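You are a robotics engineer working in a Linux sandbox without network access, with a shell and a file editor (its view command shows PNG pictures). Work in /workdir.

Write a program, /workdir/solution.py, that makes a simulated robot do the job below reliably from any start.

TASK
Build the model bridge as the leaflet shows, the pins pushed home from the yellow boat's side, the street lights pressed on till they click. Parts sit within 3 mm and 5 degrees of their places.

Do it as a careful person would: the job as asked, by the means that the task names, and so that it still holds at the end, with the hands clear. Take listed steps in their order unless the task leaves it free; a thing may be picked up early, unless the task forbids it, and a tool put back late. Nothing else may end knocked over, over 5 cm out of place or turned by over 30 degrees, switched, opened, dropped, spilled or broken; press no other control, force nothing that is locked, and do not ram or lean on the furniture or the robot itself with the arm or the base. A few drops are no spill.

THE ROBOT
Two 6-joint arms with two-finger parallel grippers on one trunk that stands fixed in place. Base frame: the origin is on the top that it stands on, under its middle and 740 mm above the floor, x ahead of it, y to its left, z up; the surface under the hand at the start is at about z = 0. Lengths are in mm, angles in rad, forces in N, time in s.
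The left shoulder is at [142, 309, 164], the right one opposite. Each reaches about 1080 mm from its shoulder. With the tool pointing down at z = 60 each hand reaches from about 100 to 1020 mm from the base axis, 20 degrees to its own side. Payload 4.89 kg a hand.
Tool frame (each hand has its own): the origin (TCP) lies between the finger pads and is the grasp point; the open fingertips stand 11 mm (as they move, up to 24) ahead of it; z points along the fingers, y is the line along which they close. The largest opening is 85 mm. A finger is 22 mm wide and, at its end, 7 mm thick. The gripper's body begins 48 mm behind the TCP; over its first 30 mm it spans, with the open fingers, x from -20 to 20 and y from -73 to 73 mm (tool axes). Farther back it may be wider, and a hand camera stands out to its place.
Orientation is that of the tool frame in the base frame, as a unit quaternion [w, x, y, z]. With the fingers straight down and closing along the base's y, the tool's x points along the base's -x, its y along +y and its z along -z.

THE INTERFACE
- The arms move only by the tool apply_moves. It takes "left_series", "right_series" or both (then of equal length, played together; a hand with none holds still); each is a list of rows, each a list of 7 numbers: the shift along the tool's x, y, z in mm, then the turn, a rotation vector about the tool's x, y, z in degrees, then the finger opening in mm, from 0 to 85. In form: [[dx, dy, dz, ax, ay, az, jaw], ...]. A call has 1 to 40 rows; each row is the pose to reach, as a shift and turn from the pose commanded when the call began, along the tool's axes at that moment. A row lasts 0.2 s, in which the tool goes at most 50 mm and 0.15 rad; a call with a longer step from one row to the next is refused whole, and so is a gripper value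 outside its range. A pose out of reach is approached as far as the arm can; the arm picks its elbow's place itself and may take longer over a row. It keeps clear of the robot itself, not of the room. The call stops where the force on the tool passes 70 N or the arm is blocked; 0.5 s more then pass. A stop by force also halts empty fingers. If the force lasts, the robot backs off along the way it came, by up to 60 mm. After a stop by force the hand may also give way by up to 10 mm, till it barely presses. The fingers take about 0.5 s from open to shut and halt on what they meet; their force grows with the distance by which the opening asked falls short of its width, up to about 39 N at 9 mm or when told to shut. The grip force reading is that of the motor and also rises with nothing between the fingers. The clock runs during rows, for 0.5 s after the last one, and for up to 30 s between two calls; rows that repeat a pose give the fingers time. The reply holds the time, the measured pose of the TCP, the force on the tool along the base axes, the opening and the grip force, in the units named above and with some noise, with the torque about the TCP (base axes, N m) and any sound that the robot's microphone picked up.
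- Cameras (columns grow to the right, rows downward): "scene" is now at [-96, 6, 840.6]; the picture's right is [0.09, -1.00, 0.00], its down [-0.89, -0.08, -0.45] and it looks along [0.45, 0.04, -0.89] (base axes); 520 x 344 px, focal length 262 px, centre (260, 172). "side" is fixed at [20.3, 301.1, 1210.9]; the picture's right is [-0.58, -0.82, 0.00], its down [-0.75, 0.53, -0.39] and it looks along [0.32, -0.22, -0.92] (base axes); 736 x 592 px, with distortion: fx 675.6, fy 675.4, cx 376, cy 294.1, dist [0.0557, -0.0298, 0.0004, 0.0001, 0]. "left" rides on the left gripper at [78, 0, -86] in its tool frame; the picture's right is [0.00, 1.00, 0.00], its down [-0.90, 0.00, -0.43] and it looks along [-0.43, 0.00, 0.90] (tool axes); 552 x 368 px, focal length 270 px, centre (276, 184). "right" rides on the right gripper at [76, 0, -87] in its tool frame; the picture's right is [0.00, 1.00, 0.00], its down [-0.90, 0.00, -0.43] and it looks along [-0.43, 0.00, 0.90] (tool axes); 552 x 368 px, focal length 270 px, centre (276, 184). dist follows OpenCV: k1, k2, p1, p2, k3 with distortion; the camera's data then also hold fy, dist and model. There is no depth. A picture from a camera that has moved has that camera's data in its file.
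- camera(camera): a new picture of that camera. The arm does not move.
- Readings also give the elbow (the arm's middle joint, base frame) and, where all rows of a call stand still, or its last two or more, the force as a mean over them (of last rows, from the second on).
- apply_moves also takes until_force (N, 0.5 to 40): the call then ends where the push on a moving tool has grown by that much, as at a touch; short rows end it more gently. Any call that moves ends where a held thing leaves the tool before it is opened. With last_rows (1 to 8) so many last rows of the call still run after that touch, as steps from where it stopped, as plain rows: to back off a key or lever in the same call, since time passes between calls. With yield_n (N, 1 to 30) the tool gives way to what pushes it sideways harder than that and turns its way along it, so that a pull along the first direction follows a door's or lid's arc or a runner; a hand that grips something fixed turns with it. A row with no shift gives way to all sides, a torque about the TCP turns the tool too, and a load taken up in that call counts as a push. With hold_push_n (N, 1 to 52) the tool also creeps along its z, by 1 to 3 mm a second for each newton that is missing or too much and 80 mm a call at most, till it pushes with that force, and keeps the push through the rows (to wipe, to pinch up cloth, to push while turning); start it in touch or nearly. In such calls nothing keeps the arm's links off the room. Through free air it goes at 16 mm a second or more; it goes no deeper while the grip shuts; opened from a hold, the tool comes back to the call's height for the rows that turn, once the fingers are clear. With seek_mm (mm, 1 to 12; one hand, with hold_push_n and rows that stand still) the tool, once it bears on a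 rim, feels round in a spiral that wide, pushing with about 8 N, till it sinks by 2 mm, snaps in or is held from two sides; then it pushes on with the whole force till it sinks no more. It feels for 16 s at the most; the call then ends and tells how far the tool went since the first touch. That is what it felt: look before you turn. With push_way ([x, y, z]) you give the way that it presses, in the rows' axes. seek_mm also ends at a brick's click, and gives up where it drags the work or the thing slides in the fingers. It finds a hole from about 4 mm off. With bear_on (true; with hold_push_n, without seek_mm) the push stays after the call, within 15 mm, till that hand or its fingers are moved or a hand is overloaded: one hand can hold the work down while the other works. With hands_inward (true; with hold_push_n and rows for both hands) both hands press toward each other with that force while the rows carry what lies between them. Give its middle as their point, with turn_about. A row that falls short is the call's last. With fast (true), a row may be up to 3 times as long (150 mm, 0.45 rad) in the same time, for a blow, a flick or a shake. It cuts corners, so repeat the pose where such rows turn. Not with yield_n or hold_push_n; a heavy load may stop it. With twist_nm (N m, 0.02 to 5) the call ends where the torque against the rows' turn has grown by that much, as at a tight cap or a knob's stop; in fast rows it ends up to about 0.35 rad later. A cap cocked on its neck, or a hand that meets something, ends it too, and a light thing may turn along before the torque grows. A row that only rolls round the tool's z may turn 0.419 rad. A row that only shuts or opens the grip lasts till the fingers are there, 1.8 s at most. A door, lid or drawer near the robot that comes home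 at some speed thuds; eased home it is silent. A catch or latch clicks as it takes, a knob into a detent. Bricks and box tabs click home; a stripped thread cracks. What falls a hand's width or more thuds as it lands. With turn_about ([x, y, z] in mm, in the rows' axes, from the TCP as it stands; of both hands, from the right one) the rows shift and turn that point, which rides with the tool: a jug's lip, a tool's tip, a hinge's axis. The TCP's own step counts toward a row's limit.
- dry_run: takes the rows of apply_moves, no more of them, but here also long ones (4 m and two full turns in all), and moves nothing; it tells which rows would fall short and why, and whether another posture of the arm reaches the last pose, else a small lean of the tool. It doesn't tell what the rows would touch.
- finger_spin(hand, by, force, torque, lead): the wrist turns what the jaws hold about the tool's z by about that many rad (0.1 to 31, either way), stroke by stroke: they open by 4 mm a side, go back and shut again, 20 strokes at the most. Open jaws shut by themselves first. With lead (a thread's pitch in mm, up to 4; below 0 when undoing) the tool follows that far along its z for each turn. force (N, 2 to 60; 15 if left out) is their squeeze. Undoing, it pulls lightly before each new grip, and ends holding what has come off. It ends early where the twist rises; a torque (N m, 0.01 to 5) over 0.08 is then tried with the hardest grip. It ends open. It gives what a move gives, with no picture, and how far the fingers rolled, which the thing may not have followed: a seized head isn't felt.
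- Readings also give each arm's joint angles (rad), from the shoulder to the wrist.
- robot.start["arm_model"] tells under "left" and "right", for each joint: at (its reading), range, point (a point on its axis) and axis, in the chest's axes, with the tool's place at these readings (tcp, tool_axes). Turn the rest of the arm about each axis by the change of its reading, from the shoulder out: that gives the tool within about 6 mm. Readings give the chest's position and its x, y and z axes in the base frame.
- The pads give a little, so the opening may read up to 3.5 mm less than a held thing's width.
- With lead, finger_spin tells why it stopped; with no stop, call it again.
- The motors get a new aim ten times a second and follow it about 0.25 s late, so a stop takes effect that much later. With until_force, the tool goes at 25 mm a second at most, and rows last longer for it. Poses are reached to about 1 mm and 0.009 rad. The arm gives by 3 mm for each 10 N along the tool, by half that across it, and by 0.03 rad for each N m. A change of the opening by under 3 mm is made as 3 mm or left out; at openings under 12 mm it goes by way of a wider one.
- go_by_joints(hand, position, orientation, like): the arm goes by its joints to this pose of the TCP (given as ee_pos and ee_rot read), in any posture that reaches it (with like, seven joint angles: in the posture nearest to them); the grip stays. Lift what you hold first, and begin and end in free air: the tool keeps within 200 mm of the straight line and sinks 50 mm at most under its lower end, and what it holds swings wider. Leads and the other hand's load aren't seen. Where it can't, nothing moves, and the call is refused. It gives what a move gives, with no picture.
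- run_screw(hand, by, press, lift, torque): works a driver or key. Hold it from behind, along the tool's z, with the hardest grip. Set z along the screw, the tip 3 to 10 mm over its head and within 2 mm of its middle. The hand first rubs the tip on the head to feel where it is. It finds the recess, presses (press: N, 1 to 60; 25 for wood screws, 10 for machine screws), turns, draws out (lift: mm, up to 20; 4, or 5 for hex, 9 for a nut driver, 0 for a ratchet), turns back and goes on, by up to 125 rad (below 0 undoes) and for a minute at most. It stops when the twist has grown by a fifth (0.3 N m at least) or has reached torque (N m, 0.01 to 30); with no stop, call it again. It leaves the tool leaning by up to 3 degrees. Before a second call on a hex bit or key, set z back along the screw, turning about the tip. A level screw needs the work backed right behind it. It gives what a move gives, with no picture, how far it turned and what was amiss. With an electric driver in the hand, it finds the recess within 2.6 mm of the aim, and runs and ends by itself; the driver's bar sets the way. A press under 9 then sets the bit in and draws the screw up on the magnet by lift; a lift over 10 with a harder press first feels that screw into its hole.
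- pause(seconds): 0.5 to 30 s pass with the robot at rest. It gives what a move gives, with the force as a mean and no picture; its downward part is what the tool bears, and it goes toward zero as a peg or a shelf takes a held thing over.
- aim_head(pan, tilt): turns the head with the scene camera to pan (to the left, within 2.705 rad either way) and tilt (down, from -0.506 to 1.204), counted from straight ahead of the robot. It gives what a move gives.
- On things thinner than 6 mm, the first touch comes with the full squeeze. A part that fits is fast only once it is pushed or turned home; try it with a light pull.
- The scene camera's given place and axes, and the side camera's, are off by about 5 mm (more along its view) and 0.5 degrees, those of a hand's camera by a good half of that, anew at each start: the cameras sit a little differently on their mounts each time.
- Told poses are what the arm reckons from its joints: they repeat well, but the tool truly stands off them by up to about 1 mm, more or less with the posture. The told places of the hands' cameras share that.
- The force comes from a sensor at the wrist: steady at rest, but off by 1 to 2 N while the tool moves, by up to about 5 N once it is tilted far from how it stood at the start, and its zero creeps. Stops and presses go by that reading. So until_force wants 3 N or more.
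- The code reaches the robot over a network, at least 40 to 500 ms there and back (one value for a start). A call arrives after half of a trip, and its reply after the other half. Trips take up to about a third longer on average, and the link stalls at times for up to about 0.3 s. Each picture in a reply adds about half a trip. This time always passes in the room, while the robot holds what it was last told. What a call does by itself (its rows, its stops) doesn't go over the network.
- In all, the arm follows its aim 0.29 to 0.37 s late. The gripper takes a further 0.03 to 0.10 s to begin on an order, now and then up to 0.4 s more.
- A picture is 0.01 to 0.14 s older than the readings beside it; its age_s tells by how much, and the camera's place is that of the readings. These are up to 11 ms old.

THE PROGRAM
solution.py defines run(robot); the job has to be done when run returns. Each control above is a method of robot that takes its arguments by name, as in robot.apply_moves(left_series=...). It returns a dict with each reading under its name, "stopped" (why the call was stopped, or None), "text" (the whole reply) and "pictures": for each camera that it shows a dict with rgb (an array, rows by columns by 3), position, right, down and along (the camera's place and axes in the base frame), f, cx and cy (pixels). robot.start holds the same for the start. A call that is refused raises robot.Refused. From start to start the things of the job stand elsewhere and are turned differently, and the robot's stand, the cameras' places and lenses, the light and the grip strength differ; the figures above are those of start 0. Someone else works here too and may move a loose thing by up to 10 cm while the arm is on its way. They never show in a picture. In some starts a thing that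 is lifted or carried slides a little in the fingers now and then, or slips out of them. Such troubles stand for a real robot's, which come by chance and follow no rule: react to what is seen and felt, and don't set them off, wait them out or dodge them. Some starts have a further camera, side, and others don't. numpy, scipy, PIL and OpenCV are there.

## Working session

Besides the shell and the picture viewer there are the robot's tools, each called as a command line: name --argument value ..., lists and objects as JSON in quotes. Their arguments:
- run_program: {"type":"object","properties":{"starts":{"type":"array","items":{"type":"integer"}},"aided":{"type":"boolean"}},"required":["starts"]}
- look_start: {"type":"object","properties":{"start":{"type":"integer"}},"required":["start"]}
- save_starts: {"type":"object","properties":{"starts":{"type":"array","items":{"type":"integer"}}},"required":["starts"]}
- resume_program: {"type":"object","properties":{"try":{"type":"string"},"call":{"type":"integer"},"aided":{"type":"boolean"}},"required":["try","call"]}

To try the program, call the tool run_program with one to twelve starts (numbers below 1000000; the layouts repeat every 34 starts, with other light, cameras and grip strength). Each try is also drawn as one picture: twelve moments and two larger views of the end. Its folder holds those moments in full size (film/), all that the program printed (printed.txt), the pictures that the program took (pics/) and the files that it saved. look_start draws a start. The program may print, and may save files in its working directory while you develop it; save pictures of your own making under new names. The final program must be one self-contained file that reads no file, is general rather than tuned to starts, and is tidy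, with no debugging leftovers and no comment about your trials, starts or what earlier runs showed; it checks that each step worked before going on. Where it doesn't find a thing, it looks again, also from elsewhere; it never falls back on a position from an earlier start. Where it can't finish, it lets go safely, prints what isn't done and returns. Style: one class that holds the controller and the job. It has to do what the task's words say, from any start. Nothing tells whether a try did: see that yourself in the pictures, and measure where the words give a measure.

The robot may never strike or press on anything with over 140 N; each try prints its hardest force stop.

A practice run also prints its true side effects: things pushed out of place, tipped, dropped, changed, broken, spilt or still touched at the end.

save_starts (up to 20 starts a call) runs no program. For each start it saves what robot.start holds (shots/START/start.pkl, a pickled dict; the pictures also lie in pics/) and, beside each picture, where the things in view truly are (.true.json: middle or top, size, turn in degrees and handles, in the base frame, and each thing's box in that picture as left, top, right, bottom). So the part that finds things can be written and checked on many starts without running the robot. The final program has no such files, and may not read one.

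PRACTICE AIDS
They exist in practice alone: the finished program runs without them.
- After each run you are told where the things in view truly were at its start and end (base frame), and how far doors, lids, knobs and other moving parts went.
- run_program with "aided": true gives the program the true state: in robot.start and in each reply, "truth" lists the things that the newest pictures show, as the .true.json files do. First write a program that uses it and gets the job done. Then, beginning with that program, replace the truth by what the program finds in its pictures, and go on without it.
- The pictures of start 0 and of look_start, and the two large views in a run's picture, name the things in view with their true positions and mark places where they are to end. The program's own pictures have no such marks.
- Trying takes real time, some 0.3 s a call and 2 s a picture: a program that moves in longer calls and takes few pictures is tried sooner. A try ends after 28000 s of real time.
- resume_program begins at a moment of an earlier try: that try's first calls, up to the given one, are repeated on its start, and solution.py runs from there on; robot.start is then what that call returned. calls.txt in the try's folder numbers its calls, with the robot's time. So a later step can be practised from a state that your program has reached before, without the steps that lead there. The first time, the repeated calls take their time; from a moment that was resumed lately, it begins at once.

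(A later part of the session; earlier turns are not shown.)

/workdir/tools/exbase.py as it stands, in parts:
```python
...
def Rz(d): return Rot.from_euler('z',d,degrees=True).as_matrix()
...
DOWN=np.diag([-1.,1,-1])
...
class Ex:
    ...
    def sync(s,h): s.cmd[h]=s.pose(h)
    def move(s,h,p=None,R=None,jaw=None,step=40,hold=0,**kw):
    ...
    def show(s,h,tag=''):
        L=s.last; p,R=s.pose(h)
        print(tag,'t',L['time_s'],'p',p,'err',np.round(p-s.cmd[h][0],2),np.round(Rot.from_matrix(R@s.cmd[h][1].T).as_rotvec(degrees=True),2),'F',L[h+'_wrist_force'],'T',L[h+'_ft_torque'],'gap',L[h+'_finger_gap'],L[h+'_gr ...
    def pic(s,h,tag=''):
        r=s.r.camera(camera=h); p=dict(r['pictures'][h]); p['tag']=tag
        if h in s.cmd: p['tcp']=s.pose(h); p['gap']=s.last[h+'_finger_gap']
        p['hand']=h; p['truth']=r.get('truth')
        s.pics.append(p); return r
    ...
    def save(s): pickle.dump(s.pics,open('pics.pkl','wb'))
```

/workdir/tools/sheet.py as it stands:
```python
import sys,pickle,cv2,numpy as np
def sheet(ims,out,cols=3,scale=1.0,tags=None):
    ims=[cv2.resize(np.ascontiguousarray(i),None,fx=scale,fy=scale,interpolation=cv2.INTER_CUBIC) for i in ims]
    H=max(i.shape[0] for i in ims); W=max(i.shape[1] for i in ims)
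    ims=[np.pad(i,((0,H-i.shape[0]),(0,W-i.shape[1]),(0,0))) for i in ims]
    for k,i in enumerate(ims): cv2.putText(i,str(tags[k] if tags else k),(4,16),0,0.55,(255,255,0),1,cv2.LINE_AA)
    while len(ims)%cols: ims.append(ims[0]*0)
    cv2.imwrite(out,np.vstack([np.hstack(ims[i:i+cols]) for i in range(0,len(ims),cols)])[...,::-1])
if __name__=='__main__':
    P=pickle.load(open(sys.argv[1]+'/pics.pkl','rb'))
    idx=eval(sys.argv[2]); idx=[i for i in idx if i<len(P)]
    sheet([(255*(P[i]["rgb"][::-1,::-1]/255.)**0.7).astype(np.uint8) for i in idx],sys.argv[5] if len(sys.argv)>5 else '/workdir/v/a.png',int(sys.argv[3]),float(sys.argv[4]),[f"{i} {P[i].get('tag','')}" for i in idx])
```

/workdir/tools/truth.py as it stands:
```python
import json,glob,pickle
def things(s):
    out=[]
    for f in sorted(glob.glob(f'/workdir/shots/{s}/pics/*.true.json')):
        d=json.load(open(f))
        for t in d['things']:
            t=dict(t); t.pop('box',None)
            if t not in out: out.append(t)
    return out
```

View /workdir/v/a.png

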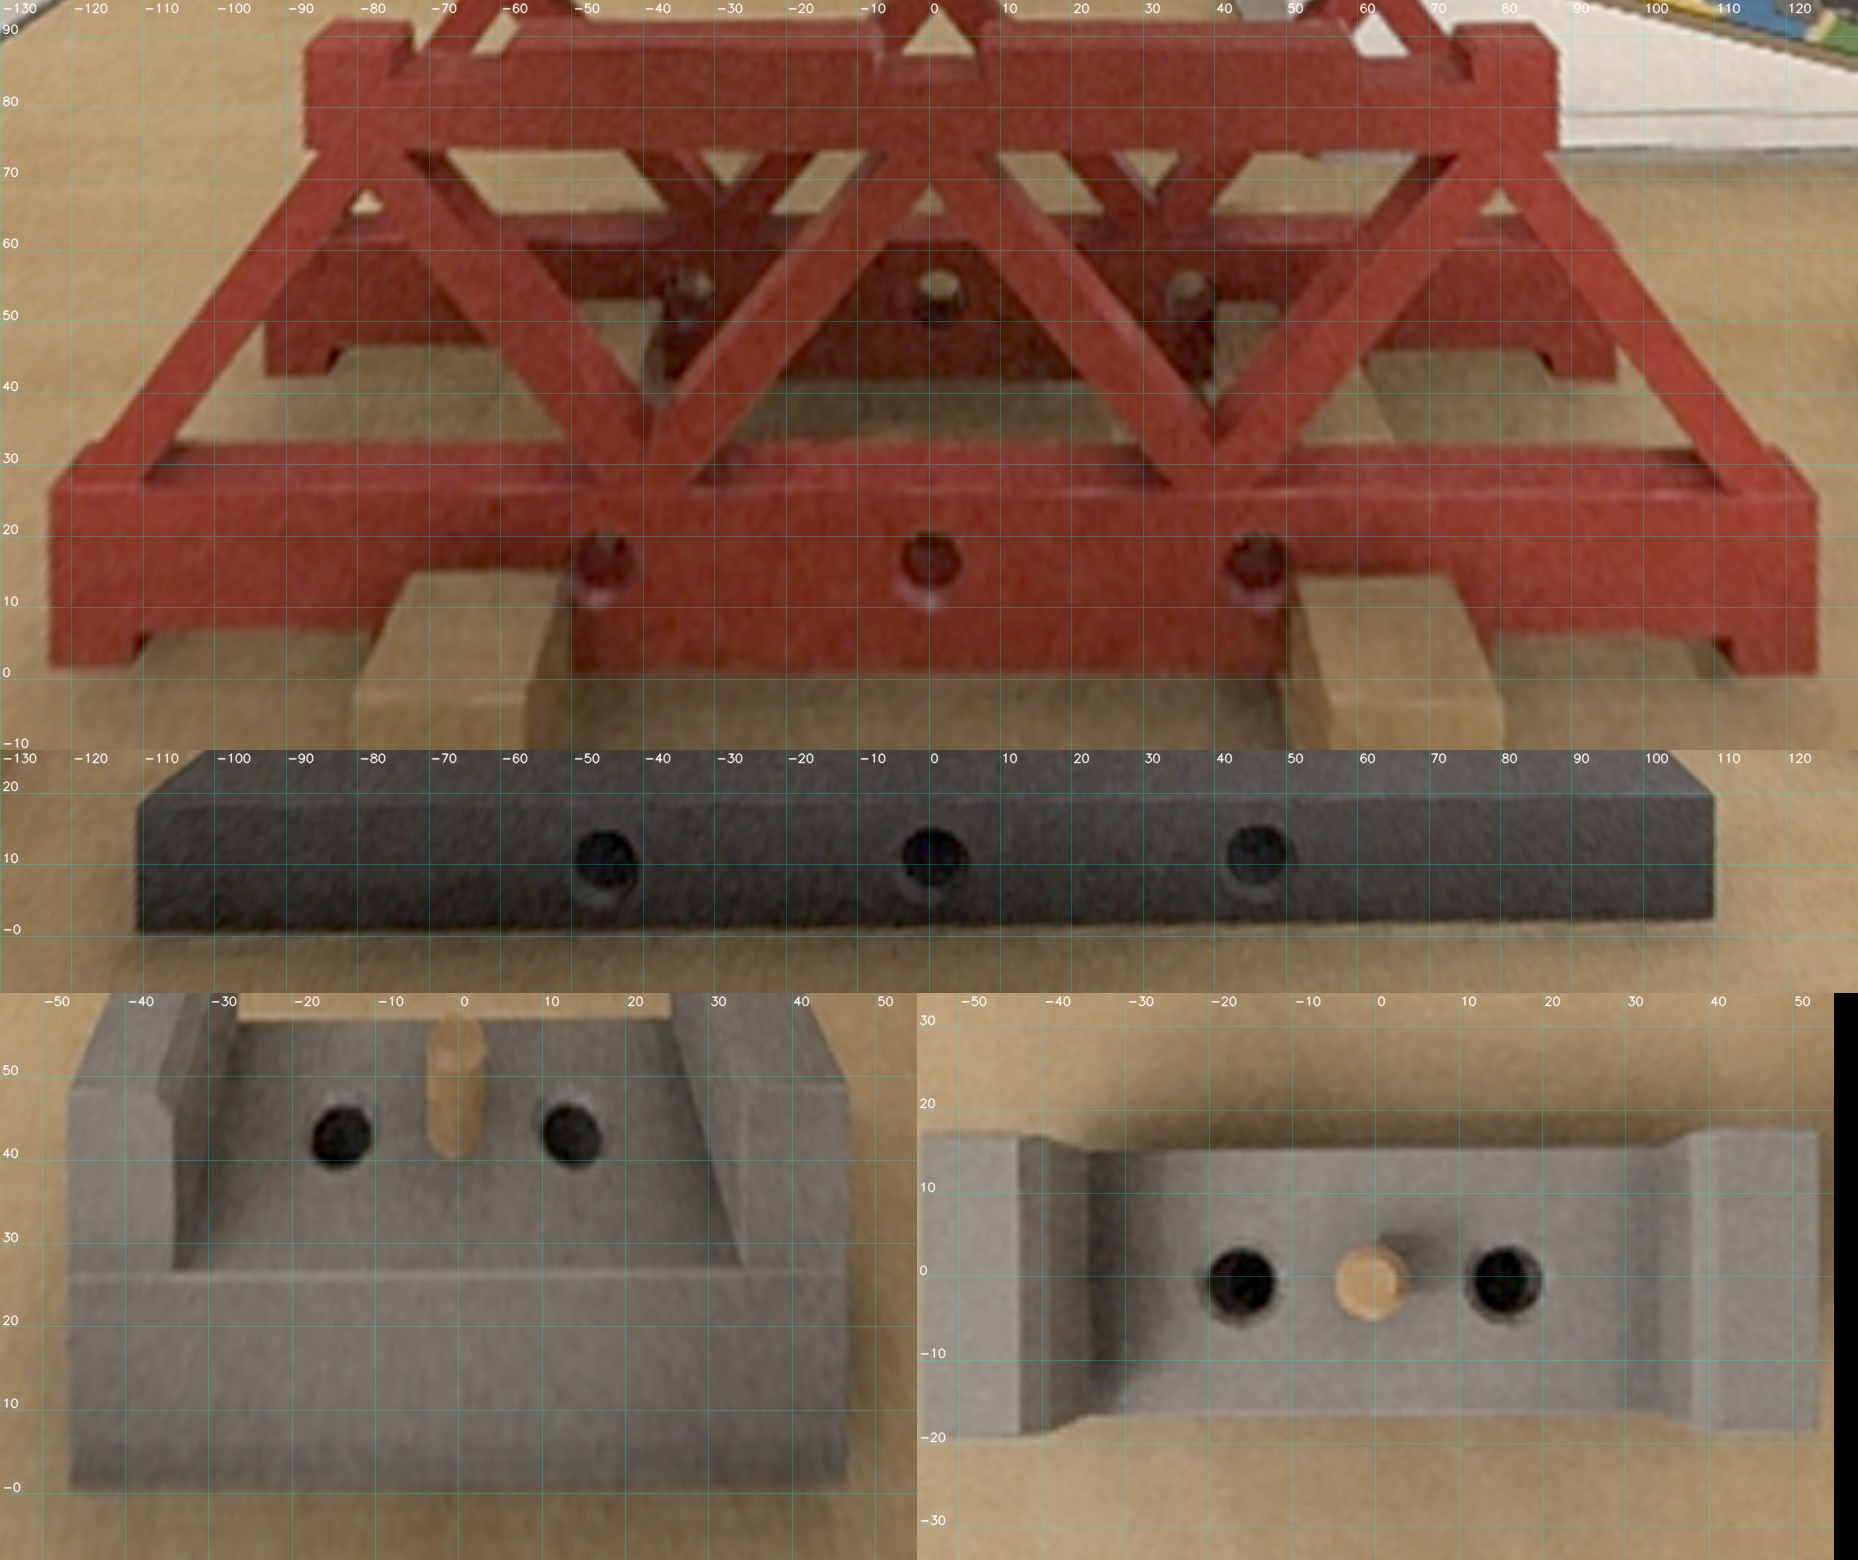

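View /workdir/v/b.png

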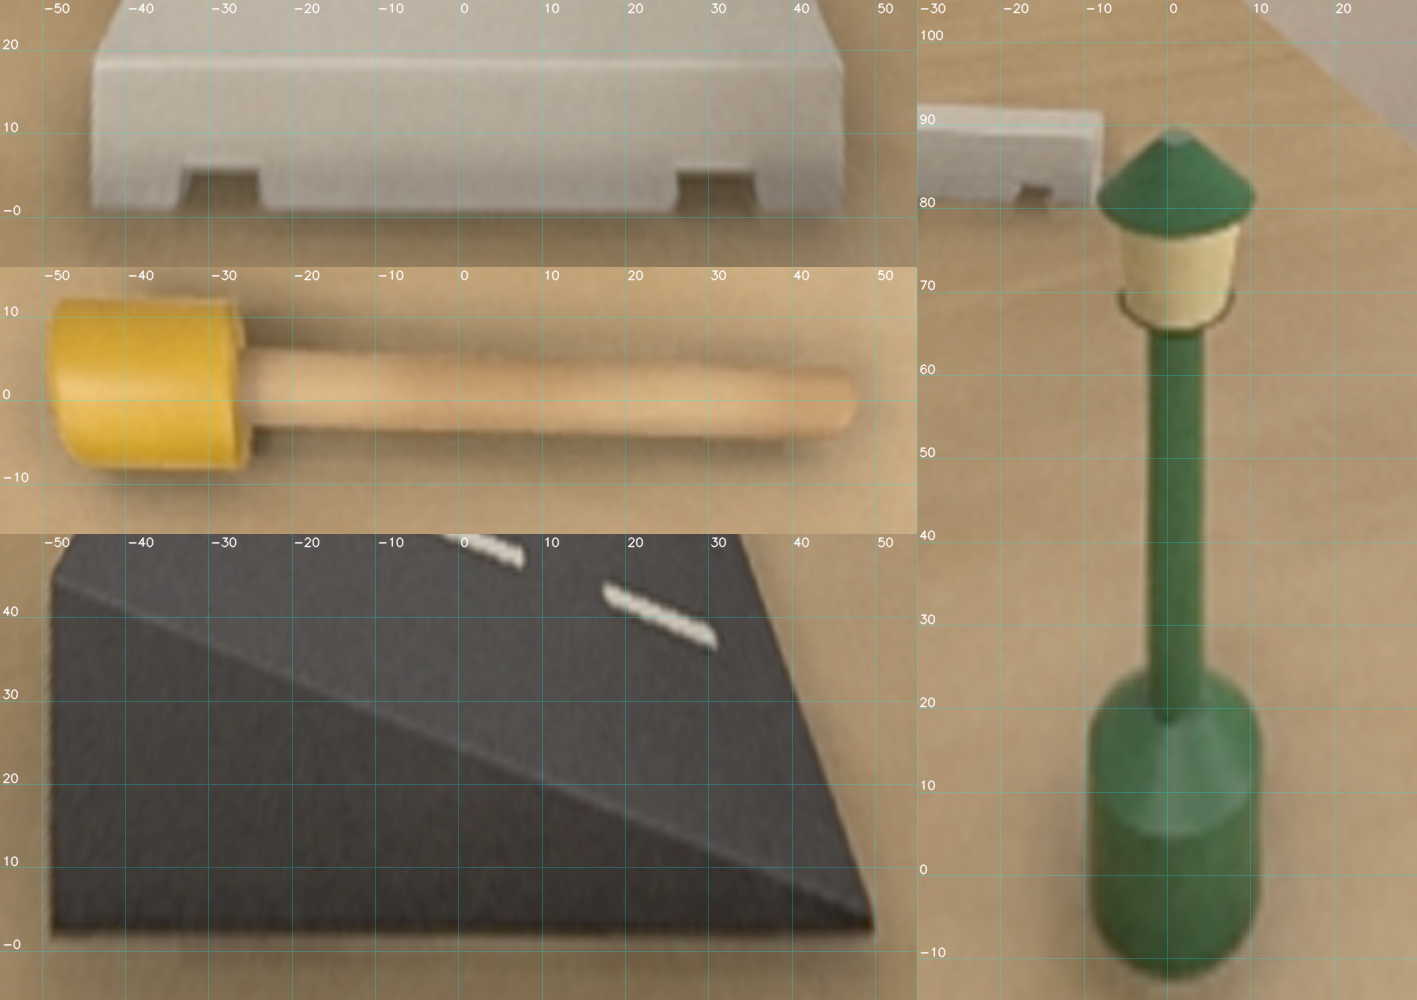

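```bash
cd /workdir && cat >> tools/exbase.py <<'E'
def tip(g): return -33+np.sqrt(57.5**2-(g/2-5.6)**2)
def settle(e,h,n=2):
    """nudge until the measured pose equals the wanted one"""
    e.move(h,hold=n)
def truth(e,name):
    print([ (t['centre'],t['yaw'],t['tilt']) for t in e.last.get('truth',[]) if name in t['name']])
def snd(r):
    print('   ',[l for l in r['text'].split('\n') if not l.startswith(('left_','right_','chest','head','time_s','left joints','right joints'))])
E
cat tools/exbase.py > solution.py; cat >> solution.py <<'E'
def run(robot):
    e=Ex(robot); h='left'
    e.move(h,[200,100,100],DOWN,jaw=0); e.show(h,'arr')
    for i in range(4):
        e.last=robot.pause(seconds=0.5); e.show(h,'pause')
    for i in range(3):
        e.move(h); e.show(h,'still')
    e.move(h,[200.3,100,100]); e.show(h,'+.3')
    e.move(h,[200.6,100,100]); e.show(h,'+.3')
    e.move(h,[200,100,32]); e.show(h)
    snd(e.move(h,[200,100,18],step=1,until_force=4)); e.show(h,'table')
    e.move(h,hold=2); e.show(h,'still')
    e.move(h,[200,100,100]); e.show(h)
    e.move(h,[315,15,50]); e.show(h)
    snd(e.move(h,[315,15,30],step=1,until_force=4)); e.show(h,'plate')
    e.move(h,hold=2); e.show(h,'still')
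    for i in range(3):
        e.move(h,e.cmd[h][0]-[0,0,1],hold=2); e.show(h,'deeper')
    e.move(h,[315,15,180]); e.show(h)
    for (x,y,yaw),Y in (((357,526,-26),110),((172,295,-83),-80)):
        R=Rz(yaw)@DOWN
        e.move(h,[x,y,180],R,jaw=50); e.show(h)
        e.move(h,[x,y,31.5],hold=2); e.show(h); e.pic(h,'open')
        e.move(h,jaw=0,hold=3); e.show(h,'grip'); e.pic(h,'grip')
        e.move(h,[x,y,150]); e.show(h,'lift')
        e.move(h,[315,Y,150],DOWN)
        e.move(h,[315,Y,31.5+16+18],hold=2); e.show(h,'above'); e.pic(h,'above')
        snd(e.move(h,[315,Y,31.5+16-4],step=2,until_force=6)); e.show(h,'down'); truth(e,'pier')
        snd(e.move(h,e.cmd[h][0]-[0,0,3],hold=2)); e.show(h,'push'); truth(e,'pier'); e.pic(h,'down')
        snd(e.move(h,jaw=50,hold=2)); e.show(h,'open')
        e.move(h,[315,Y,180]); e.pic(h,'done'); truth(e,'pier')
    R=Rz(-94)@DOWN
    e.move(h,[453,53,180],R,jaw=66); e.show(h)
    e.move(h,[453,53,24],hold=2); e.show(h); e.pic(h,'open')
    e.move(h,jaw=0,hold=3); e.show(h,'grip')
    e.move(h,[453,53,120]); e.show(h,'lift')
    e.move(h,[315,15,120],Rz(-90)@DOWN)
    e.move(h,[315,15,24+42+18],hold=2); e.show(h,'above'); e.pic(h,'above')
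    snd(e.move(h,[315,15,24+42-4],step=2,until_force=6)); e.show(h,'down'); truth(e,'deck')
    snd(e.move(h,e.cmd[h][0]-[0,0,3],hold=2)); e.show(h,'push'); truth(e,'deck'); e.pic(h,'down')
    snd(e.move(h,jaw=66,hold=2)); e.show(h,'open')
    e.move(h,[315,15,180]); e.pic(h,'done'); truth(e,'deck')
    e.save()
    print(' '*2500)
E
```

```text
(no output)
```

run_program --starts '[0]' --aided true

```text
start 0: the program ran to its end; ended at 100 s after 65 calls; force stops 0; side effects: none; picture: runs/005_start0/film.png
truly, at the start (base frame, mm): grey pier middle [172.0, 295.0, 24.0], turned -173.0 degrees; grey pier middle [357.0, 526.0, 24.0], turned -116.0 degrees; black road deck middle [453.0, 53.0, 9.0], turned -94.0 degrees; red truss middle [495.0, 338.0, 52.0], turned -92.0 degrees; red truss middle [447.0, 340.0, 52.0], turned -92.0 degrees; yellow-headed pin middle [157.0, -111.0, 7.0], turned 54.0 degrees; yellow-headed pin middle [404.0, -292.0, 7.0], turned -163.0 degrees; yellow-headed pin middle [329.0, -449.0, 7.0], turned -136.0 degrees; white cross brace middle [135.0, -220.0, 9.0], turned -120.0 degrees; white cross brace middle [496.0, -334.0, 9.0], turned 12.0 degrees; white cross brace middle [619.0, -453.0, 9.0], turned 155.0 degrees; black ramp middle [450.0, -166.0, 22.0], turned -105.0 degrees; black ramp middle [625.0, -274.0, 22.0], turned -10.0 degrees; green street light middle [357.0, 345.0, 44.0], turned 75.0 degrees; green street light middle [294.0, 319.0, 44.0], turned 50.0 degrees; green street light middle [448.0, -461.0, 44.0], turned 72.0 degrees
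truly, at the end (base frame, mm): grey pier middle [172.0, 295.0, 24.0], turned -173.0 degrees; grey pier middle [315.0, 110.0, 40.0], turned -90.0 degrees; black road deck middle [453.0, 53.0, 9.0], turned -94.0 degrees; red truss middle [495.0, 338.0, 52.0], turned -92.0 degrees; red truss middle [447.0, 340.0, 52.0], turned -92.0 degrees; yellow-headed pin middle [157.0, -111.0, 7.0], turned 54.0 degrees; yellow-headed pin middle [404.0, -292.0, 7.0], turned -163.0 degrees; yellow-headed pin middle [329.0, -449.0, 7.0], turned -136.0 degrees; white cross brace middle [135.0, -220.0, 9.0], turned -120.0 degrees; white cross brace middle [496.0, -334.0, 9.0], turned 12.0 degrees; white cross brace middle [619.0, -453.0, 9.0], turned 155.0 degrees; black ramp middle [450.0, -166.0, 22.0], turned -105.0 degrees; black ramp middle [625.0, -274.0, 22.0], turned -10.0 degrees; green street light middle [357.0, 345.0, 44.0], turned 75.0 degrees; green street light middle [294.0, 319.0, 44.0], turned 50.0 degrees; green street light middle [448.0, -461.0, 44.0], turned 72.0 degrees
```

```bash
cd /workdir && d=$(ls -d runs/* | tail -1); cat $d/printed.txt | sed 's/  */ /g; s/ {}//' ; python3 tools/sheet.py $d "[0,1,2,3,4,7,9,10,11,12,13]" 4 0.9
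```

```text
arr t 3.7 p [200. 100.1 100.5] err [0. 0.1 0.5] [0.11 0. 0.11] F [0.0, 0.5, 0.1] T [-0.06, 0.02, 0.02] gap 0.0 29.0
pause t 5.0 p [200.5 100.2 100.6] err [0.5 0.2 0.6] [0. 0. 0.] F [0.1, 0.1, -0.1] T [-0.01, 0.03, 0.02] gap 0.0 28.5
pause t 6.2 p [200.4 100.2 100.6] err [0.4 0.2 0.6] [0. 0. 0.] F [0.2, 0.3, -0.1] T [-0.04, 0.05, 0.02] gap 0.0 29.2
pause t 7.4 p [200.4 100.2 100.6] err [0.4 0.2 0.6] [0. 0. 0.] F [-0.1, 0.4, -0.1] T [-0.05, 0.0, 0.02] gap 0.0 29.6
pause t 8.6 p [200.4 100.2 100.6] err [0.4 0.2 0.6] [0. 0. 0.] F [0.0, 0.1, 0.2] T [-0.01, 0.01, 0.01] gap 0.0 29.0
still t 9.6 p [200.4 100.2 100.6] err [0.4 0.2 0.6] [0. 0. 0.] F [-0.1, 0.2, -0.1] T [-0.02, 0.01, 0.02] gap 0.0 29.0
still t 10.7 p [200.4 100.2 100.6] err [0.4 0.2 0.6] [0. 0. 0.] F [-0.1, 0.1, 0.1] T [-0.01, 0.0, 0.01] gap 0.0 29.4
still t 11.7 p [200.4 100.2 100.6] err [0.4 0.2 0.6] [0. 0. 0.] F [0.0, 0.6, 0.2] T [-0.08, 0.02, 0.02] gap 0.0 28.7
+.3 t 12.8 p [200.4 100.2 100.6] err [0.1 0.2 0.6] [0. 0. 0.] F [-0.1, 0.2, 0.0] T [-0.03, 0.0, 0.02] gap 0.0 29.2
+.3 t 13.8 p [200.4 100.2 100.6] err [-0.2 0.2 0.6] [0. 0. 0.] F [0.3, 0.4, -0.1] T [-0.04, 0.05, 0.01] gap 0.0 29.7
 t 15.1 p [199.9 100.1 32.6] err [-0.1 0.1 0.6] [0.11 0.11 0. ] F [0.0, 0.6, 0.1] T [-0.09, 0.0, 0.01] gap 0.0 29.2
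stopped stopped in row 11 (left hand): the force on the tool changed by as much as was asked; the commanded pose now lies on the row's line, as far along as the tool got
 ["stopped in row 11 (left hand): the force on the tool changed by as much as was asked; the commanded pose now lies on the row's line, as far along as the tool got"]
table t 17.9 p [200. 100. 24.] err [0. 0. 0.] [0. 0. 0.] F [0.0, 0.1, 0.3] T [-0.04, -0.02, 0.01] gap 0.0 29.1
still t 19.4 p [200. 100.1 24. ] err [0. 0.1 0. ] [0. 0. 0.] F [-0.1, 0.1, 0.3] T [-0.02, -0.01, 0.0] gap 0.0 28.6
 t 20.7 p [199.9 99.8 100.1] err [-0.1 -0.2 0.1] [-0.11 -0.11 0.11] F [0.2, 0.1, -0.7] T [-0.01, 0.04, 0.0] gap 0.0 29.2
 t 22.3 p [315. 15. 49.5] err [ 0. 0. -0.5] [0.23 0.23 0. ] F [0.3, 0.7, -0.1] T [-0.12, 0.06, 0.01] gap 0.0 28.8
stopped stopped in row 13 (left hand): the force on the tool changed by as much as was asked; the commanded pose now lies on the row's line, as far along as the tool got
 ["stopped in row 13 (left hand): the force on the tool changed by as much as was asked; the commanded pose now lies on the row's line, as far along as the tool got"]
plate t 25.6 p [315.2 14.8 40. ] err [0. 0. 0.] [0. 0. 0.] F [0.3, 0.2, 0.6] T [-0.05, 0.01, 0.0] gap 0.0 28.9
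still t 27.0 p [315.2 14.8 40. ] err [0. 0. 0.] [0. 0. 0.] F [0.0, 0.1, 0.7] T [-0.01, 0.02, 0.01] gap 0.0 29.3
deeper t 28.5 p [315.2 14.8 40. ] err [0. 0. 1.] [0. 0. 0.] F [-0.3, 0.8, 3.2] T [-0.02, 0.04, 0.0] gap 0.0 29.2
deeper t 29.9 p [315.2 14.8 40. ] err [0. 0. 2.] [0. 0. 0.] F [-1.6, 1.5, 6.2] T [-0.02, -0.03, 0.02] gap 0.0 29.3
deeper t 31.4 p [315.2 14.8 40. ] err [0. 0. 3.] [0. 0. 0.] F [-2.3, 2.1, 8.8] T [-0.01, -0.03, -0.01] gap 0.0 28.6
 t 33.0 p [314.8 15.3 179.6] err [-0.2 0.3 -0.4] [0. 0. 0.] F [-0.3, 1.1, 0.1] T [-0.16, -0.04, -0.02] gap 0.0 28.7
 t 36.5 p [356.9 526.2 179.6] err [-0.1 0.2 -0.4] [-0.36 -0.03 -0.13] F [0.8, 0.0, 0.2] T [0.0, 0.12, 0.01] gap 50.0 0.0
 t 38.5 p [356.6 525.8 31.7] err [-0.4 -0.2 0.2] [-0.14 -0.09 -0.13] F [0.0, 0.1, 0.5] T [-0.03, 0.01, 0.02] gap 50.0 0.0
grip t 40.7 p [356.6 525.8 31.9] err [-0.4 -0.2 0.4] [-0.14 -0.09 -0.13] F [-0.3, -0.3, 0.7] T [-0.01, 0.02, 0.02] gap 32.0 38.8
lift t 42.5 p [356.9 525.9 149.9] err [-0.1 -0.1 -0.1] [-0.03 -0.11 -0.13] F [0.0, 0.0, -1.4] T [-0.02, 0.01, -0.01] gap 32.0 38.8
above t 47.4 p [314.8 109.8 66. ] err [-0.2 -0.2 0.5] [-0.23 -0.11 0.11] F [-0.2, -0.2, -0.7] T [0.01, -0.02, 0.01] gap 32.0 38.8
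stopped stopped in row 11 (left hand): the force on the tool changed by as much as was asked; the commanded pose now lies on the row's line, as far along as the tool got
 ["stopped in row 11 (left hand): the force on the tool changed by as much as was asked; the commanded pose now lies on the row's line, as far along as the tool got"]
down t 50.6 p [314.6 109.8 48. ] err [0. 0. 0.] [0. 0. 0.] F [0.5, 0.0, 0.6] T [-0.01, 0.06, 0.01] gap 32.0 39.1
[([172.0, 295.0, 24.0], -173.0, 0), ([315.0, 110.0, 40.0], -90.0, 0)]
 []
push t 52.0 p [314.6 109.7 48. ] err [ 0. -0.1 3. ] [0. 0. 0.] F [-1.2, 0.9, 9.0] T [0.09, 0.15, 0.02] gap 32.0 38.5
[([172.0, 295.0, 24.0], -173.0, 0), ([315.0, 110.0, 40.0], -90.0, 0)]
 []
open t 54.5 p [314.6 109.7 48. ] err [ 0. -0.1 3. ] [0. 0. 0.] F [0.3, -0.1, 0.2] T [0.0, 0.06, 0.02] gap 50.0 0.1
[([172.0, 295.0, 24.0], -173.0, 0), ([315.0, 110.0, 40.0], -90.0, 0)]
 t 59.5 p [185.6 279. 181.1] err [ 13.6 -16. 1.1] [0.24 0.1 6.9 ] F [-0.1, 0.0, -0.1] T [-0.02, -0.02, 0.0] gap 50.0 0.1
 t 60.5 p [185.6 279. 181. ] err [ 13.6 -16. 149.5] [0.23 0.26 6.97] F [-0.2, -0.4, -0.2] T [0.04, -0.03, 0.0] gap 50.0 0.0
grip t 62.9 p [185.7 279. 181. ] err [ 13.7 -16. 149.5] [0.23 0.26 6.97] F [0.0, -0.3, 0.0] T [0.04, -0.01, 0.01] gap 0.0 22.6
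lift t 64.7 p [185.1 278.9 299. ] err [ 13.1 -16.1 149. ] [0.15 0.17 6.97] F [-0.2, -0.1, -0.4] T [0.01, -0.02, -0.01] gap 0.0 21.7
above t 69.6 p [372.8 -75.4 213.5] err [ 57.8 4.6 148. ] [0.34 0.23 6.88] F [-0.1, 0.6, 0.7] T [-0.1, -0.01, 0.01] gap 0.0 22.2
 []
down t 73.0 p [373. -75.5 191.6] err [ 58. 4.5 148.1] [0.34 0.23 6.88] F [1.1, 0.7, 0.8] T [-0.1, 0.15, 0.02] gap 0.0 22.0
[([172.0, 295.0, 24.0], -173.0, 0), ([315.0, 110.0, 40.0], -90.0, 0)]
 []
push t 74.4 p [372.8 -75.6 188.2] err [ 57.8 4.4 147.7] [0.34 0.23 6.88] F [0.3, 0.3, -0.5] T [-0.04, 0.05, 0.02] gap 0.0 22.0
[([172.0, 295.0, 24.0], -173.0, 0), ([315.0, 110.0, 40.0], -90.0, 0)]
 []
open t 77.0 p [372.9 -75.6 188.2] err [ 57.9 4.4 147.7] [0.34 0.23 6.88] F [0.1, 0.3, -0.5] T [-0.04, 0.01, 0.02] gap 50.4 0.1
[([172.0, 295.0, 24.0], -173.0, 0), ([315.0, 110.0, 40.0], -90.0, 0)]
 t 82.2 p [494.2 73.2 327.6] err [ 41.2 20.2 147.6] [0.41 0.23 7. ] F [0.4, -0.2, 0.3] T [0.01, 0.05, 0.0] gap 66.4 0.1
 t 84.3 p [493.1 72.9 171.7] err [ 40.1 19.9 147.7] [0.08 0.08 7.08] F [0.5, 0.0, -0.2] T [-0.01, 0.05, 0.01] gap 66.4 0.2
grip t 86.6 p [493.1 72.9 171.8] err [ 40.1 19.9 147.8] [0.08 0.08 7.08] F [0.2, 0.2, -0.2] T [-0.04, 0.03, 0.02] gap 0.0 30.8
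lift t 88.1 p [492.9 73.2 267.6] err [ 39.9 20.2 147.6] [0.08 0.08 7.08] F [0.4, -0.2, 0.0] T [0.03, 0.05, 0.0] gap 0.0 31.1
above t 91.2 p [361.6 18.7 231.7] err [ 46.6 3.7 147.7] [0.24 0.24 7.13] F [0.2, 0.1, 0.3] T [-0.02, 0.02, 0.01] gap 0.0 30.7
 []
down t 94.6 p [361.7 18.5 209.6] err [ 46.7 3.5 147.6] [0.24 0.24 7.13] F [-0.5, 0.7, 0.5] T [-0.09, -0.07, 0.01] gap 0.0 31.0
[([453.0, 53.0, 9.0], -94.0, 0)]
 []
push t 96.0 p [361.8 18.7 206.7] err [ 46.8 3.7 147.7] [0.24 0.24 7.13] F [0.1, -0.1, 0.1] T [0.0, 0.0, 0.01] gap 0.0 31.8
[([453.0, 53.0, 9.0], -94.0, 0)]
 []
open t 98.2 p [361.7 18.7 206.7] err [ 46.7 3.7 147.7] [0.24 0.24 7.13] F [0.2, -0.3, 0.6] T [0.04, 0.02, 0.0] gap 66.4 0.0
[([453.0, 53.0, 9.0], -94.0, 0)]
 
```

View /workdir/v/a.png

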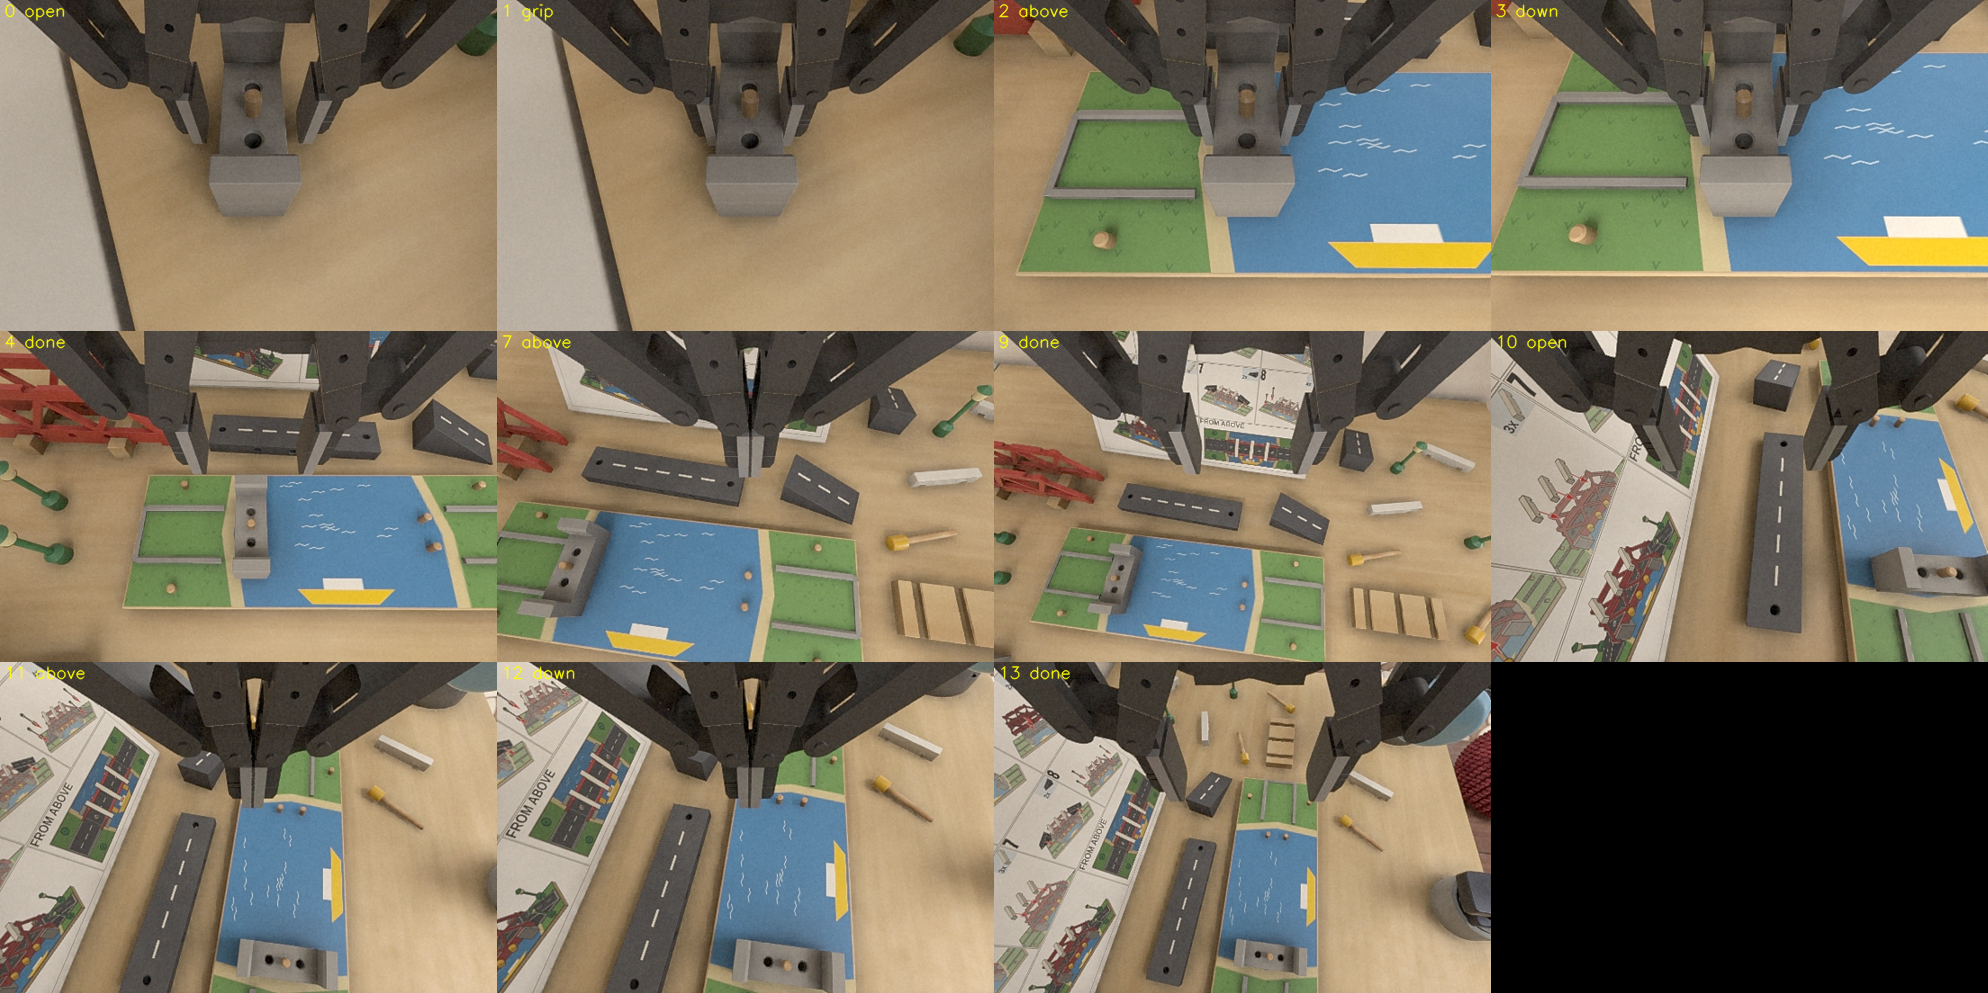

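```bash
cd /workdir && python3 - <<'E'
import sys; sys.path.insert(0,'tools')
from truth import *; import numpy as np
L=[]
for s in range(34):
    for t in things(s):
        c=np.array(t['centre'][:2])
        for nm,b in (('L',(60,420)),('R',(60,-420)),('post',(0,0))):
            d=np.linalg.norm(c-b)
            if d<(215 if nm!='post' else 175): L.append((nm,round(d),s,t['name'].split()[-1],[int(x) for x in c],int(t['yaw'])))
for l in sorted(L): print(*l,end=' | ')
print()
def outline(t):
    a=np.radians(t['yaw']); R=np.array([[np.cos(a),-np.sin(a)],[np.sin(a),np.cos(a)]]); w,h=np.array(t['size'][:2])/2
    c=np.array([[-w,-h],[w,-h],[w,h],[-w,h],[-w,-h]]); p=np.concatenate([np.linspace(c[i],c[i+1],40) for i in range(4)])
    return p@R.T+t['centre'][:2]
import collections; M=collections.defaultdict(list)
for s in range(34):
    T=things(s); O=[outline(t) for t in T]
    for i in range(len(T)):
        for j in range(i):
            d=np.linalg.norm(O[i][:,None]-O[j][None],axis=2).min()
            M[tuple(sorted((T[i]['name'].split()[-1],T[j]['name'].split()[-1])))].append((round(d),s))
for k,v in M.items():
    if min(v)[0]<70: print(k,sorted(v)[:4])
E
cat tools/exbase.py > solution.py; cat >> solution.py <<'E'
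def dry(e,h,way):
    p0,R0=e.cmd[h]; rows=[]
    for p,R in way:
        rows.append([*map(float,R0.T@(np.array(p)-p0)),*map(float,Rot.from_matrix(R0.T@R).as_rotvec(degrees=True)),50.])
    t=time.time(); r=e.r.dry_run(**{h+'_series':rows}); return r['text']
def run(robot):
    e=Ex(robot); h='left'
    e.move(h,[300,200,150],DOWN,jaw=50); e.show(h,'arr')
    B=np.array([60,420,0]); u=np.array([.67,-.74,0])
    for r in (170,185,200,215):
        for yaw in (-83,40,97):
            print(r,yaw,dry(e,h,[(B+u*r+[0,0,120],Rz(yaw)@DOWN),(B+u*r+[0,0,31],Rz(yaw)@DOWN)]))
    r=e.move(h,[172,295,150],Rz(-83)@DOWN); snd(r); e.show(h); print(r['left_joint angles'])
    e.move(h,[300,200,250],DOWN,jaw=50);e.sync(h)
    e.move(h,[400,420,250],DOWN,jaw=50)
    r=e.move(h,[250,800,250],Rz(40)@DOWN,jaw=50); e.show(h); print(r['left_joint angles'])
    h='right'
    e.move(h,[300,0,250],Rz(60)@DOWN,jaw=50); e.show(h,'arr')
    for p in ((172,295),(200,330),(150,250),(100,200),(60,150),(80,0),(100,0),(120,0),(210,440),(200,520)):
        for yaw in (7,97,187):
            print(p,yaw,dry(e,h,[([300,p[1],150],Rz(yaw)@DOWN),([*p,150],Rz(yaw)@DOWN),([*p,31],Rz(yaw)@DOWN)]))
    print(' '*2500)
E
```

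```text
L 111 25 light [167, 448] 77 | L 128 6 light [161, 499] 112 | L 131 7 pier [186, 454] -164 | L 131 17 light [160, 336] 87 | L 136 13 pier [186, 368] -14 | L 138 19 pier [195, 450] -2 | L 139 27 light [196, 392] 116 | L 140 21 pier [164, 327] 9 | L 140 26 pier [200, 425] -169 | L 140 32 pier [167, 330] -39 | L 142 33 light [175, 336] 103 | L 143 1 pier [202, 438] 165 | L 143 16 light [196, 376] 105 | L 144 22 pier [86, 278] 169 | L 145 30 pier [204, 401] -157 | L 152 12 pier [182, 510] -144 | L 152 28 pier [159, 305] -98 | L 153 10 light [206, 466] 107 | L 153 14 light [208, 460] 78 | L 155 17 light [215, 408] 114 | L 155 24 pier [212, 449] -63 | L 157 11 pier [217, 426] 83 | L 168 0 pier [172, 295] -173 | L 168 8 light [177, 540] 110 | L 169 14 pier [183, 536] -91 | L 170 6 pier [115, 259] -144 | L 171 8 pier [229, 447] -174 | L 172 3 pier [228, 459] 51 | L 172 33 light [232, 408] 72 | L 173 11 pier [204, 515] -27 | L 175 28 pier [198, 528] 36 | L 176 5 light [227, 364] 97 | L 178 18 light [221, 496] 55 | L 184 12 pier [233, 357] -113 | L 186 29 light [245, 437] 108 | L 188 25 pier [79, 233] 149 | L 189 4 light [248, 406] 75 | L 190 4 pier [172, 574] 2 | L 191 6 pier [249, 447] 178 | L 192 7 light [252, 430] 97 | L 193 19 light [200, 553] 79 | L 193 20 pier [178, 267] -110 | L 197 26 light [234, 513] 122 | L 199 16 light [259, 413] 120 | L 201 30 light [247, 493] 69 | L 201 33 pier [174, 254] 89 | L 202 10 light [262, 417] 55 | L 204 23 light [228, 536] 127 | L 205 23 pier [145, 606] 132 | L 206 22 light [258, 363] 110 | L 206 29 pier [227, 300] 144 | L 207 23 pier [267, 432] 158 | L 207 31 pier [235, 310] -4 | L 208 32 light [247, 330] 99 | L 209 32 light [265, 380] 74 | L 210 14 light [266, 381] 67 | L 210 21 pier [270, 429] 2 | L 210 30 light [268, 394] 72 | R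 128 2 pin [185, -448] 47 | R 128 15 pin [183, -386] -156 | R 134 22 pin [80, -288] 46 | R 137 30 pin [132, -303] -167 | R 139 9 pin [177, -345] 67 | R 139 17 pin [154, -317] 172 | R 150 13 pin [177, -514] -93 | R 152 5 pin [180, -326] 129 | R 152 26 pin [208, -385] 150 | R 153 13 pin [127, -282] 143 | R 153 33 pin [182, -328] 107 | R 157 31 pin [193, -503] 119 | R 158 7 pin [150, -290] 49 | R 159 27 pin [180, -316] 169 | R 165 10 pin [225, -432] 92 | R 165 16 brace [223, -443] 53 | R 174 8 pin [206, -326] 84 | R 175 14 brace [229, -375] 20 | R 176 24 pin [101, -249] 124 | R 189 17 pin [219, -523] 4 | R 191 20 pin [249, -395] 12 | R 193 28 pin [177, -267] -12 | R 196 14 pin [129, -237] 99 | R 197 23 pin [177, -262] 162 | R 198 16 pin [79, -223] -167 | R 200 11 brace [257, -383] -62 | R 201 18 pin [261, -424] 91 | R 202 25 brace [148, -238] -20 | R 204 29 brace [263, -438] 4 | R 207 29 pin [155, -236] 67 | R 211 2 pin [108, -215] -46 | R 212 25 pin [268, -381] -95 | R 214 0 brace [135, -220] -120 | post 103 4 pin [103, 9] 47 | post 131 25 brace [125, -39] 167 | post 135 6 pin [90, -100] 71 | post 141 2 pier [83, 114] -94 | post 141 32 pin [101, -98] -35 | post 145 19 brace [111, -93] 44 | post 146 10 pin [85, -119] 65 | post 150 23 brace [114, -98] 64 | post 154 11 brace [79, -132] 148 | post 155 18 pin [106, -113] 160 | post 162 8 brace [143, -76] 48 | post 162 8 pier [147, 67] 141 | post 163 30 pin [151, -61] 43 | post 172 15 brace [162, -57] -6 | post 173 9 pin [149, -87] 153 | post 173 30 pier [60, 162] 52 | 
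('pier', 'pier') [(21, 11), (59, 22), (63, 17), (67, 9)]
('pier', 'truss') [(24, 13), (29, 16), (33, 5), (33, 10)]
('deck', 'truss') [(17, 28), (22, 17), (23, 10), (25, 5)]
('truss', 'truss') [(39, 11), (39, 15), (39, 29), (39, 30)]
('deck', 'pin') [(53, 14), (67, 16), (69, 11), (79, 7)]
('pin', 'pin') [(27, 6), (35, 25), (43, 15), (54, 3)]
('brace', 'pier') [(63, 8), (150, 15), (188, 25), (229, 7)]
('brace', 'deck') [(19, 19), (33, 7), (48, 6), (53, 28)]
('brace', 'pin') [(17, 32), (20, 17), (22, 10), (26, 3)]
('brace', 'brace') [(23, 33), (26, 10), (26, 33), (30, 1)]
('deck', 'ramp') [(17, 5), (19, 8), (21, 4), (21, 19)]
('pin', 'ramp') [(18, 16), (21, 16), (24, 11), (24, 24)]
('brace', 'ramp') [(18, 1), (21, 30), (22, 28), (24, 19)]
('ramp', 'ramp') [(21, 33), (22, 31), (24, 20), (25, 9)]
('light', 'pier') [(20, 31), (25, 30), (26, 9), (29, 7)]
('light', 'truss') [(28, 18), (42, 9), (52, 8), (52, 20)]
('light', 'pin') [(16, 11), (24, 14), (32, 26), (33, 25)]
('brace', 'light') [(16, 16), (16, 28), (19, 20), (21, 10)]
('light', 'ramp') [(36, 3), (48, 9), (49, 12), (62, 28)]
('light', 'light') [(27, 24), (29, 32), (30, 21), (30, 32)]
```

run_program --starts '[0]' --aided true

```text
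start 0: the program ran to its end; ended at 27 s after 48 calls; force stops 0; side effects: none; picture: runs/006_start0/film.png
truly, at the start (base frame, mm): grey pier middle [172.0, 295.0, 24.0], turned -173.0 degrees; grey pier middle [357.0, 526.0, 24.0], turned -116.0 degrees; black road deck middle [453.0, 53.0, 9.0], turned -94.0 degrees; red truss middle [495.0, 338.0, 52.0], turned -92.0 degrees; red truss middle [447.0, 340.0, 52.0], turned -92.0 degrees; yellow-headed pin middle [157.0, -111.0, 7.0], turned 54.0 degrees; yellow-headed pin middle [404.0, -292.0, 7.0], turned -163.0 degrees; yellow-headed pin middle [329.0, -449.0, 7.0], turned -136.0 degrees; white cross brace middle [135.0, -220.0, 9.0], turned -120.0 degrees; white cross brace middle [496.0, -334.0, 9.0], turned 12.0 degrees; white cross brace middle [619.0, -453.0, 9.0], turned 155.0 degrees; black ramp middle [450.0, -166.0, 22.0], turned -105.0 degrees; black ramp middle [625.0, -274.0, 22.0], turned -10.0 degrees; green street light middle [357.0, 345.0, 44.0], turned 75.0 degrees; green street light middle [294.0, 319.0, 44.0], turned 50.0 degrees; green street light middle [448.0, -461.0, 44.0], turned 72.0 degrees
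truly, at the end (base frame, mm): grey pier middle [172.0, 295.0, 24.0], turned -173.0 degrees; grey pier middle [357.0, 526.0, 24.0], turned -116.0 degrees; black road deck middle [453.0, 53.0, 9.0], turned -94.0 degrees; red truss middle [495.0, 338.0, 52.0], turned -92.0 degrees; red truss middle [447.0, 340.0, 52.0], turned -92.0 degrees; yellow-headed pin middle [157.0, -111.0, 7.0], turned 54.0 degrees; yellow-headed pin middle [404.0, -292.0, 7.0], turned -163.0 degrees; yellow-headed pin middle [329.0, -449.0, 7.0], turned -136.0 degrees; white cross brace middle [135.0, -220.0, 9.0], turned -120.0 degrees; white cross brace middle [496.0, -334.0, 9.0], turned 12.0 degrees; white cross brace middle [619.0, -453.0, 9.0], turned 155.0 degrees; black ramp middle [450.0, -166.0, 22.0], turned -105.0 degrees; black ramp middle [625.0, -274.0, 22.0], turned -10.0 degrees; green street light middle [357.0, 345.0, 44.0], turned 75.0 degrees; green street light middle [294.0, 319.0, 44.0], turned 50.0 degrees; green street light middle [448.0, -461.0, 44.0], turned 72.0 degrees
```

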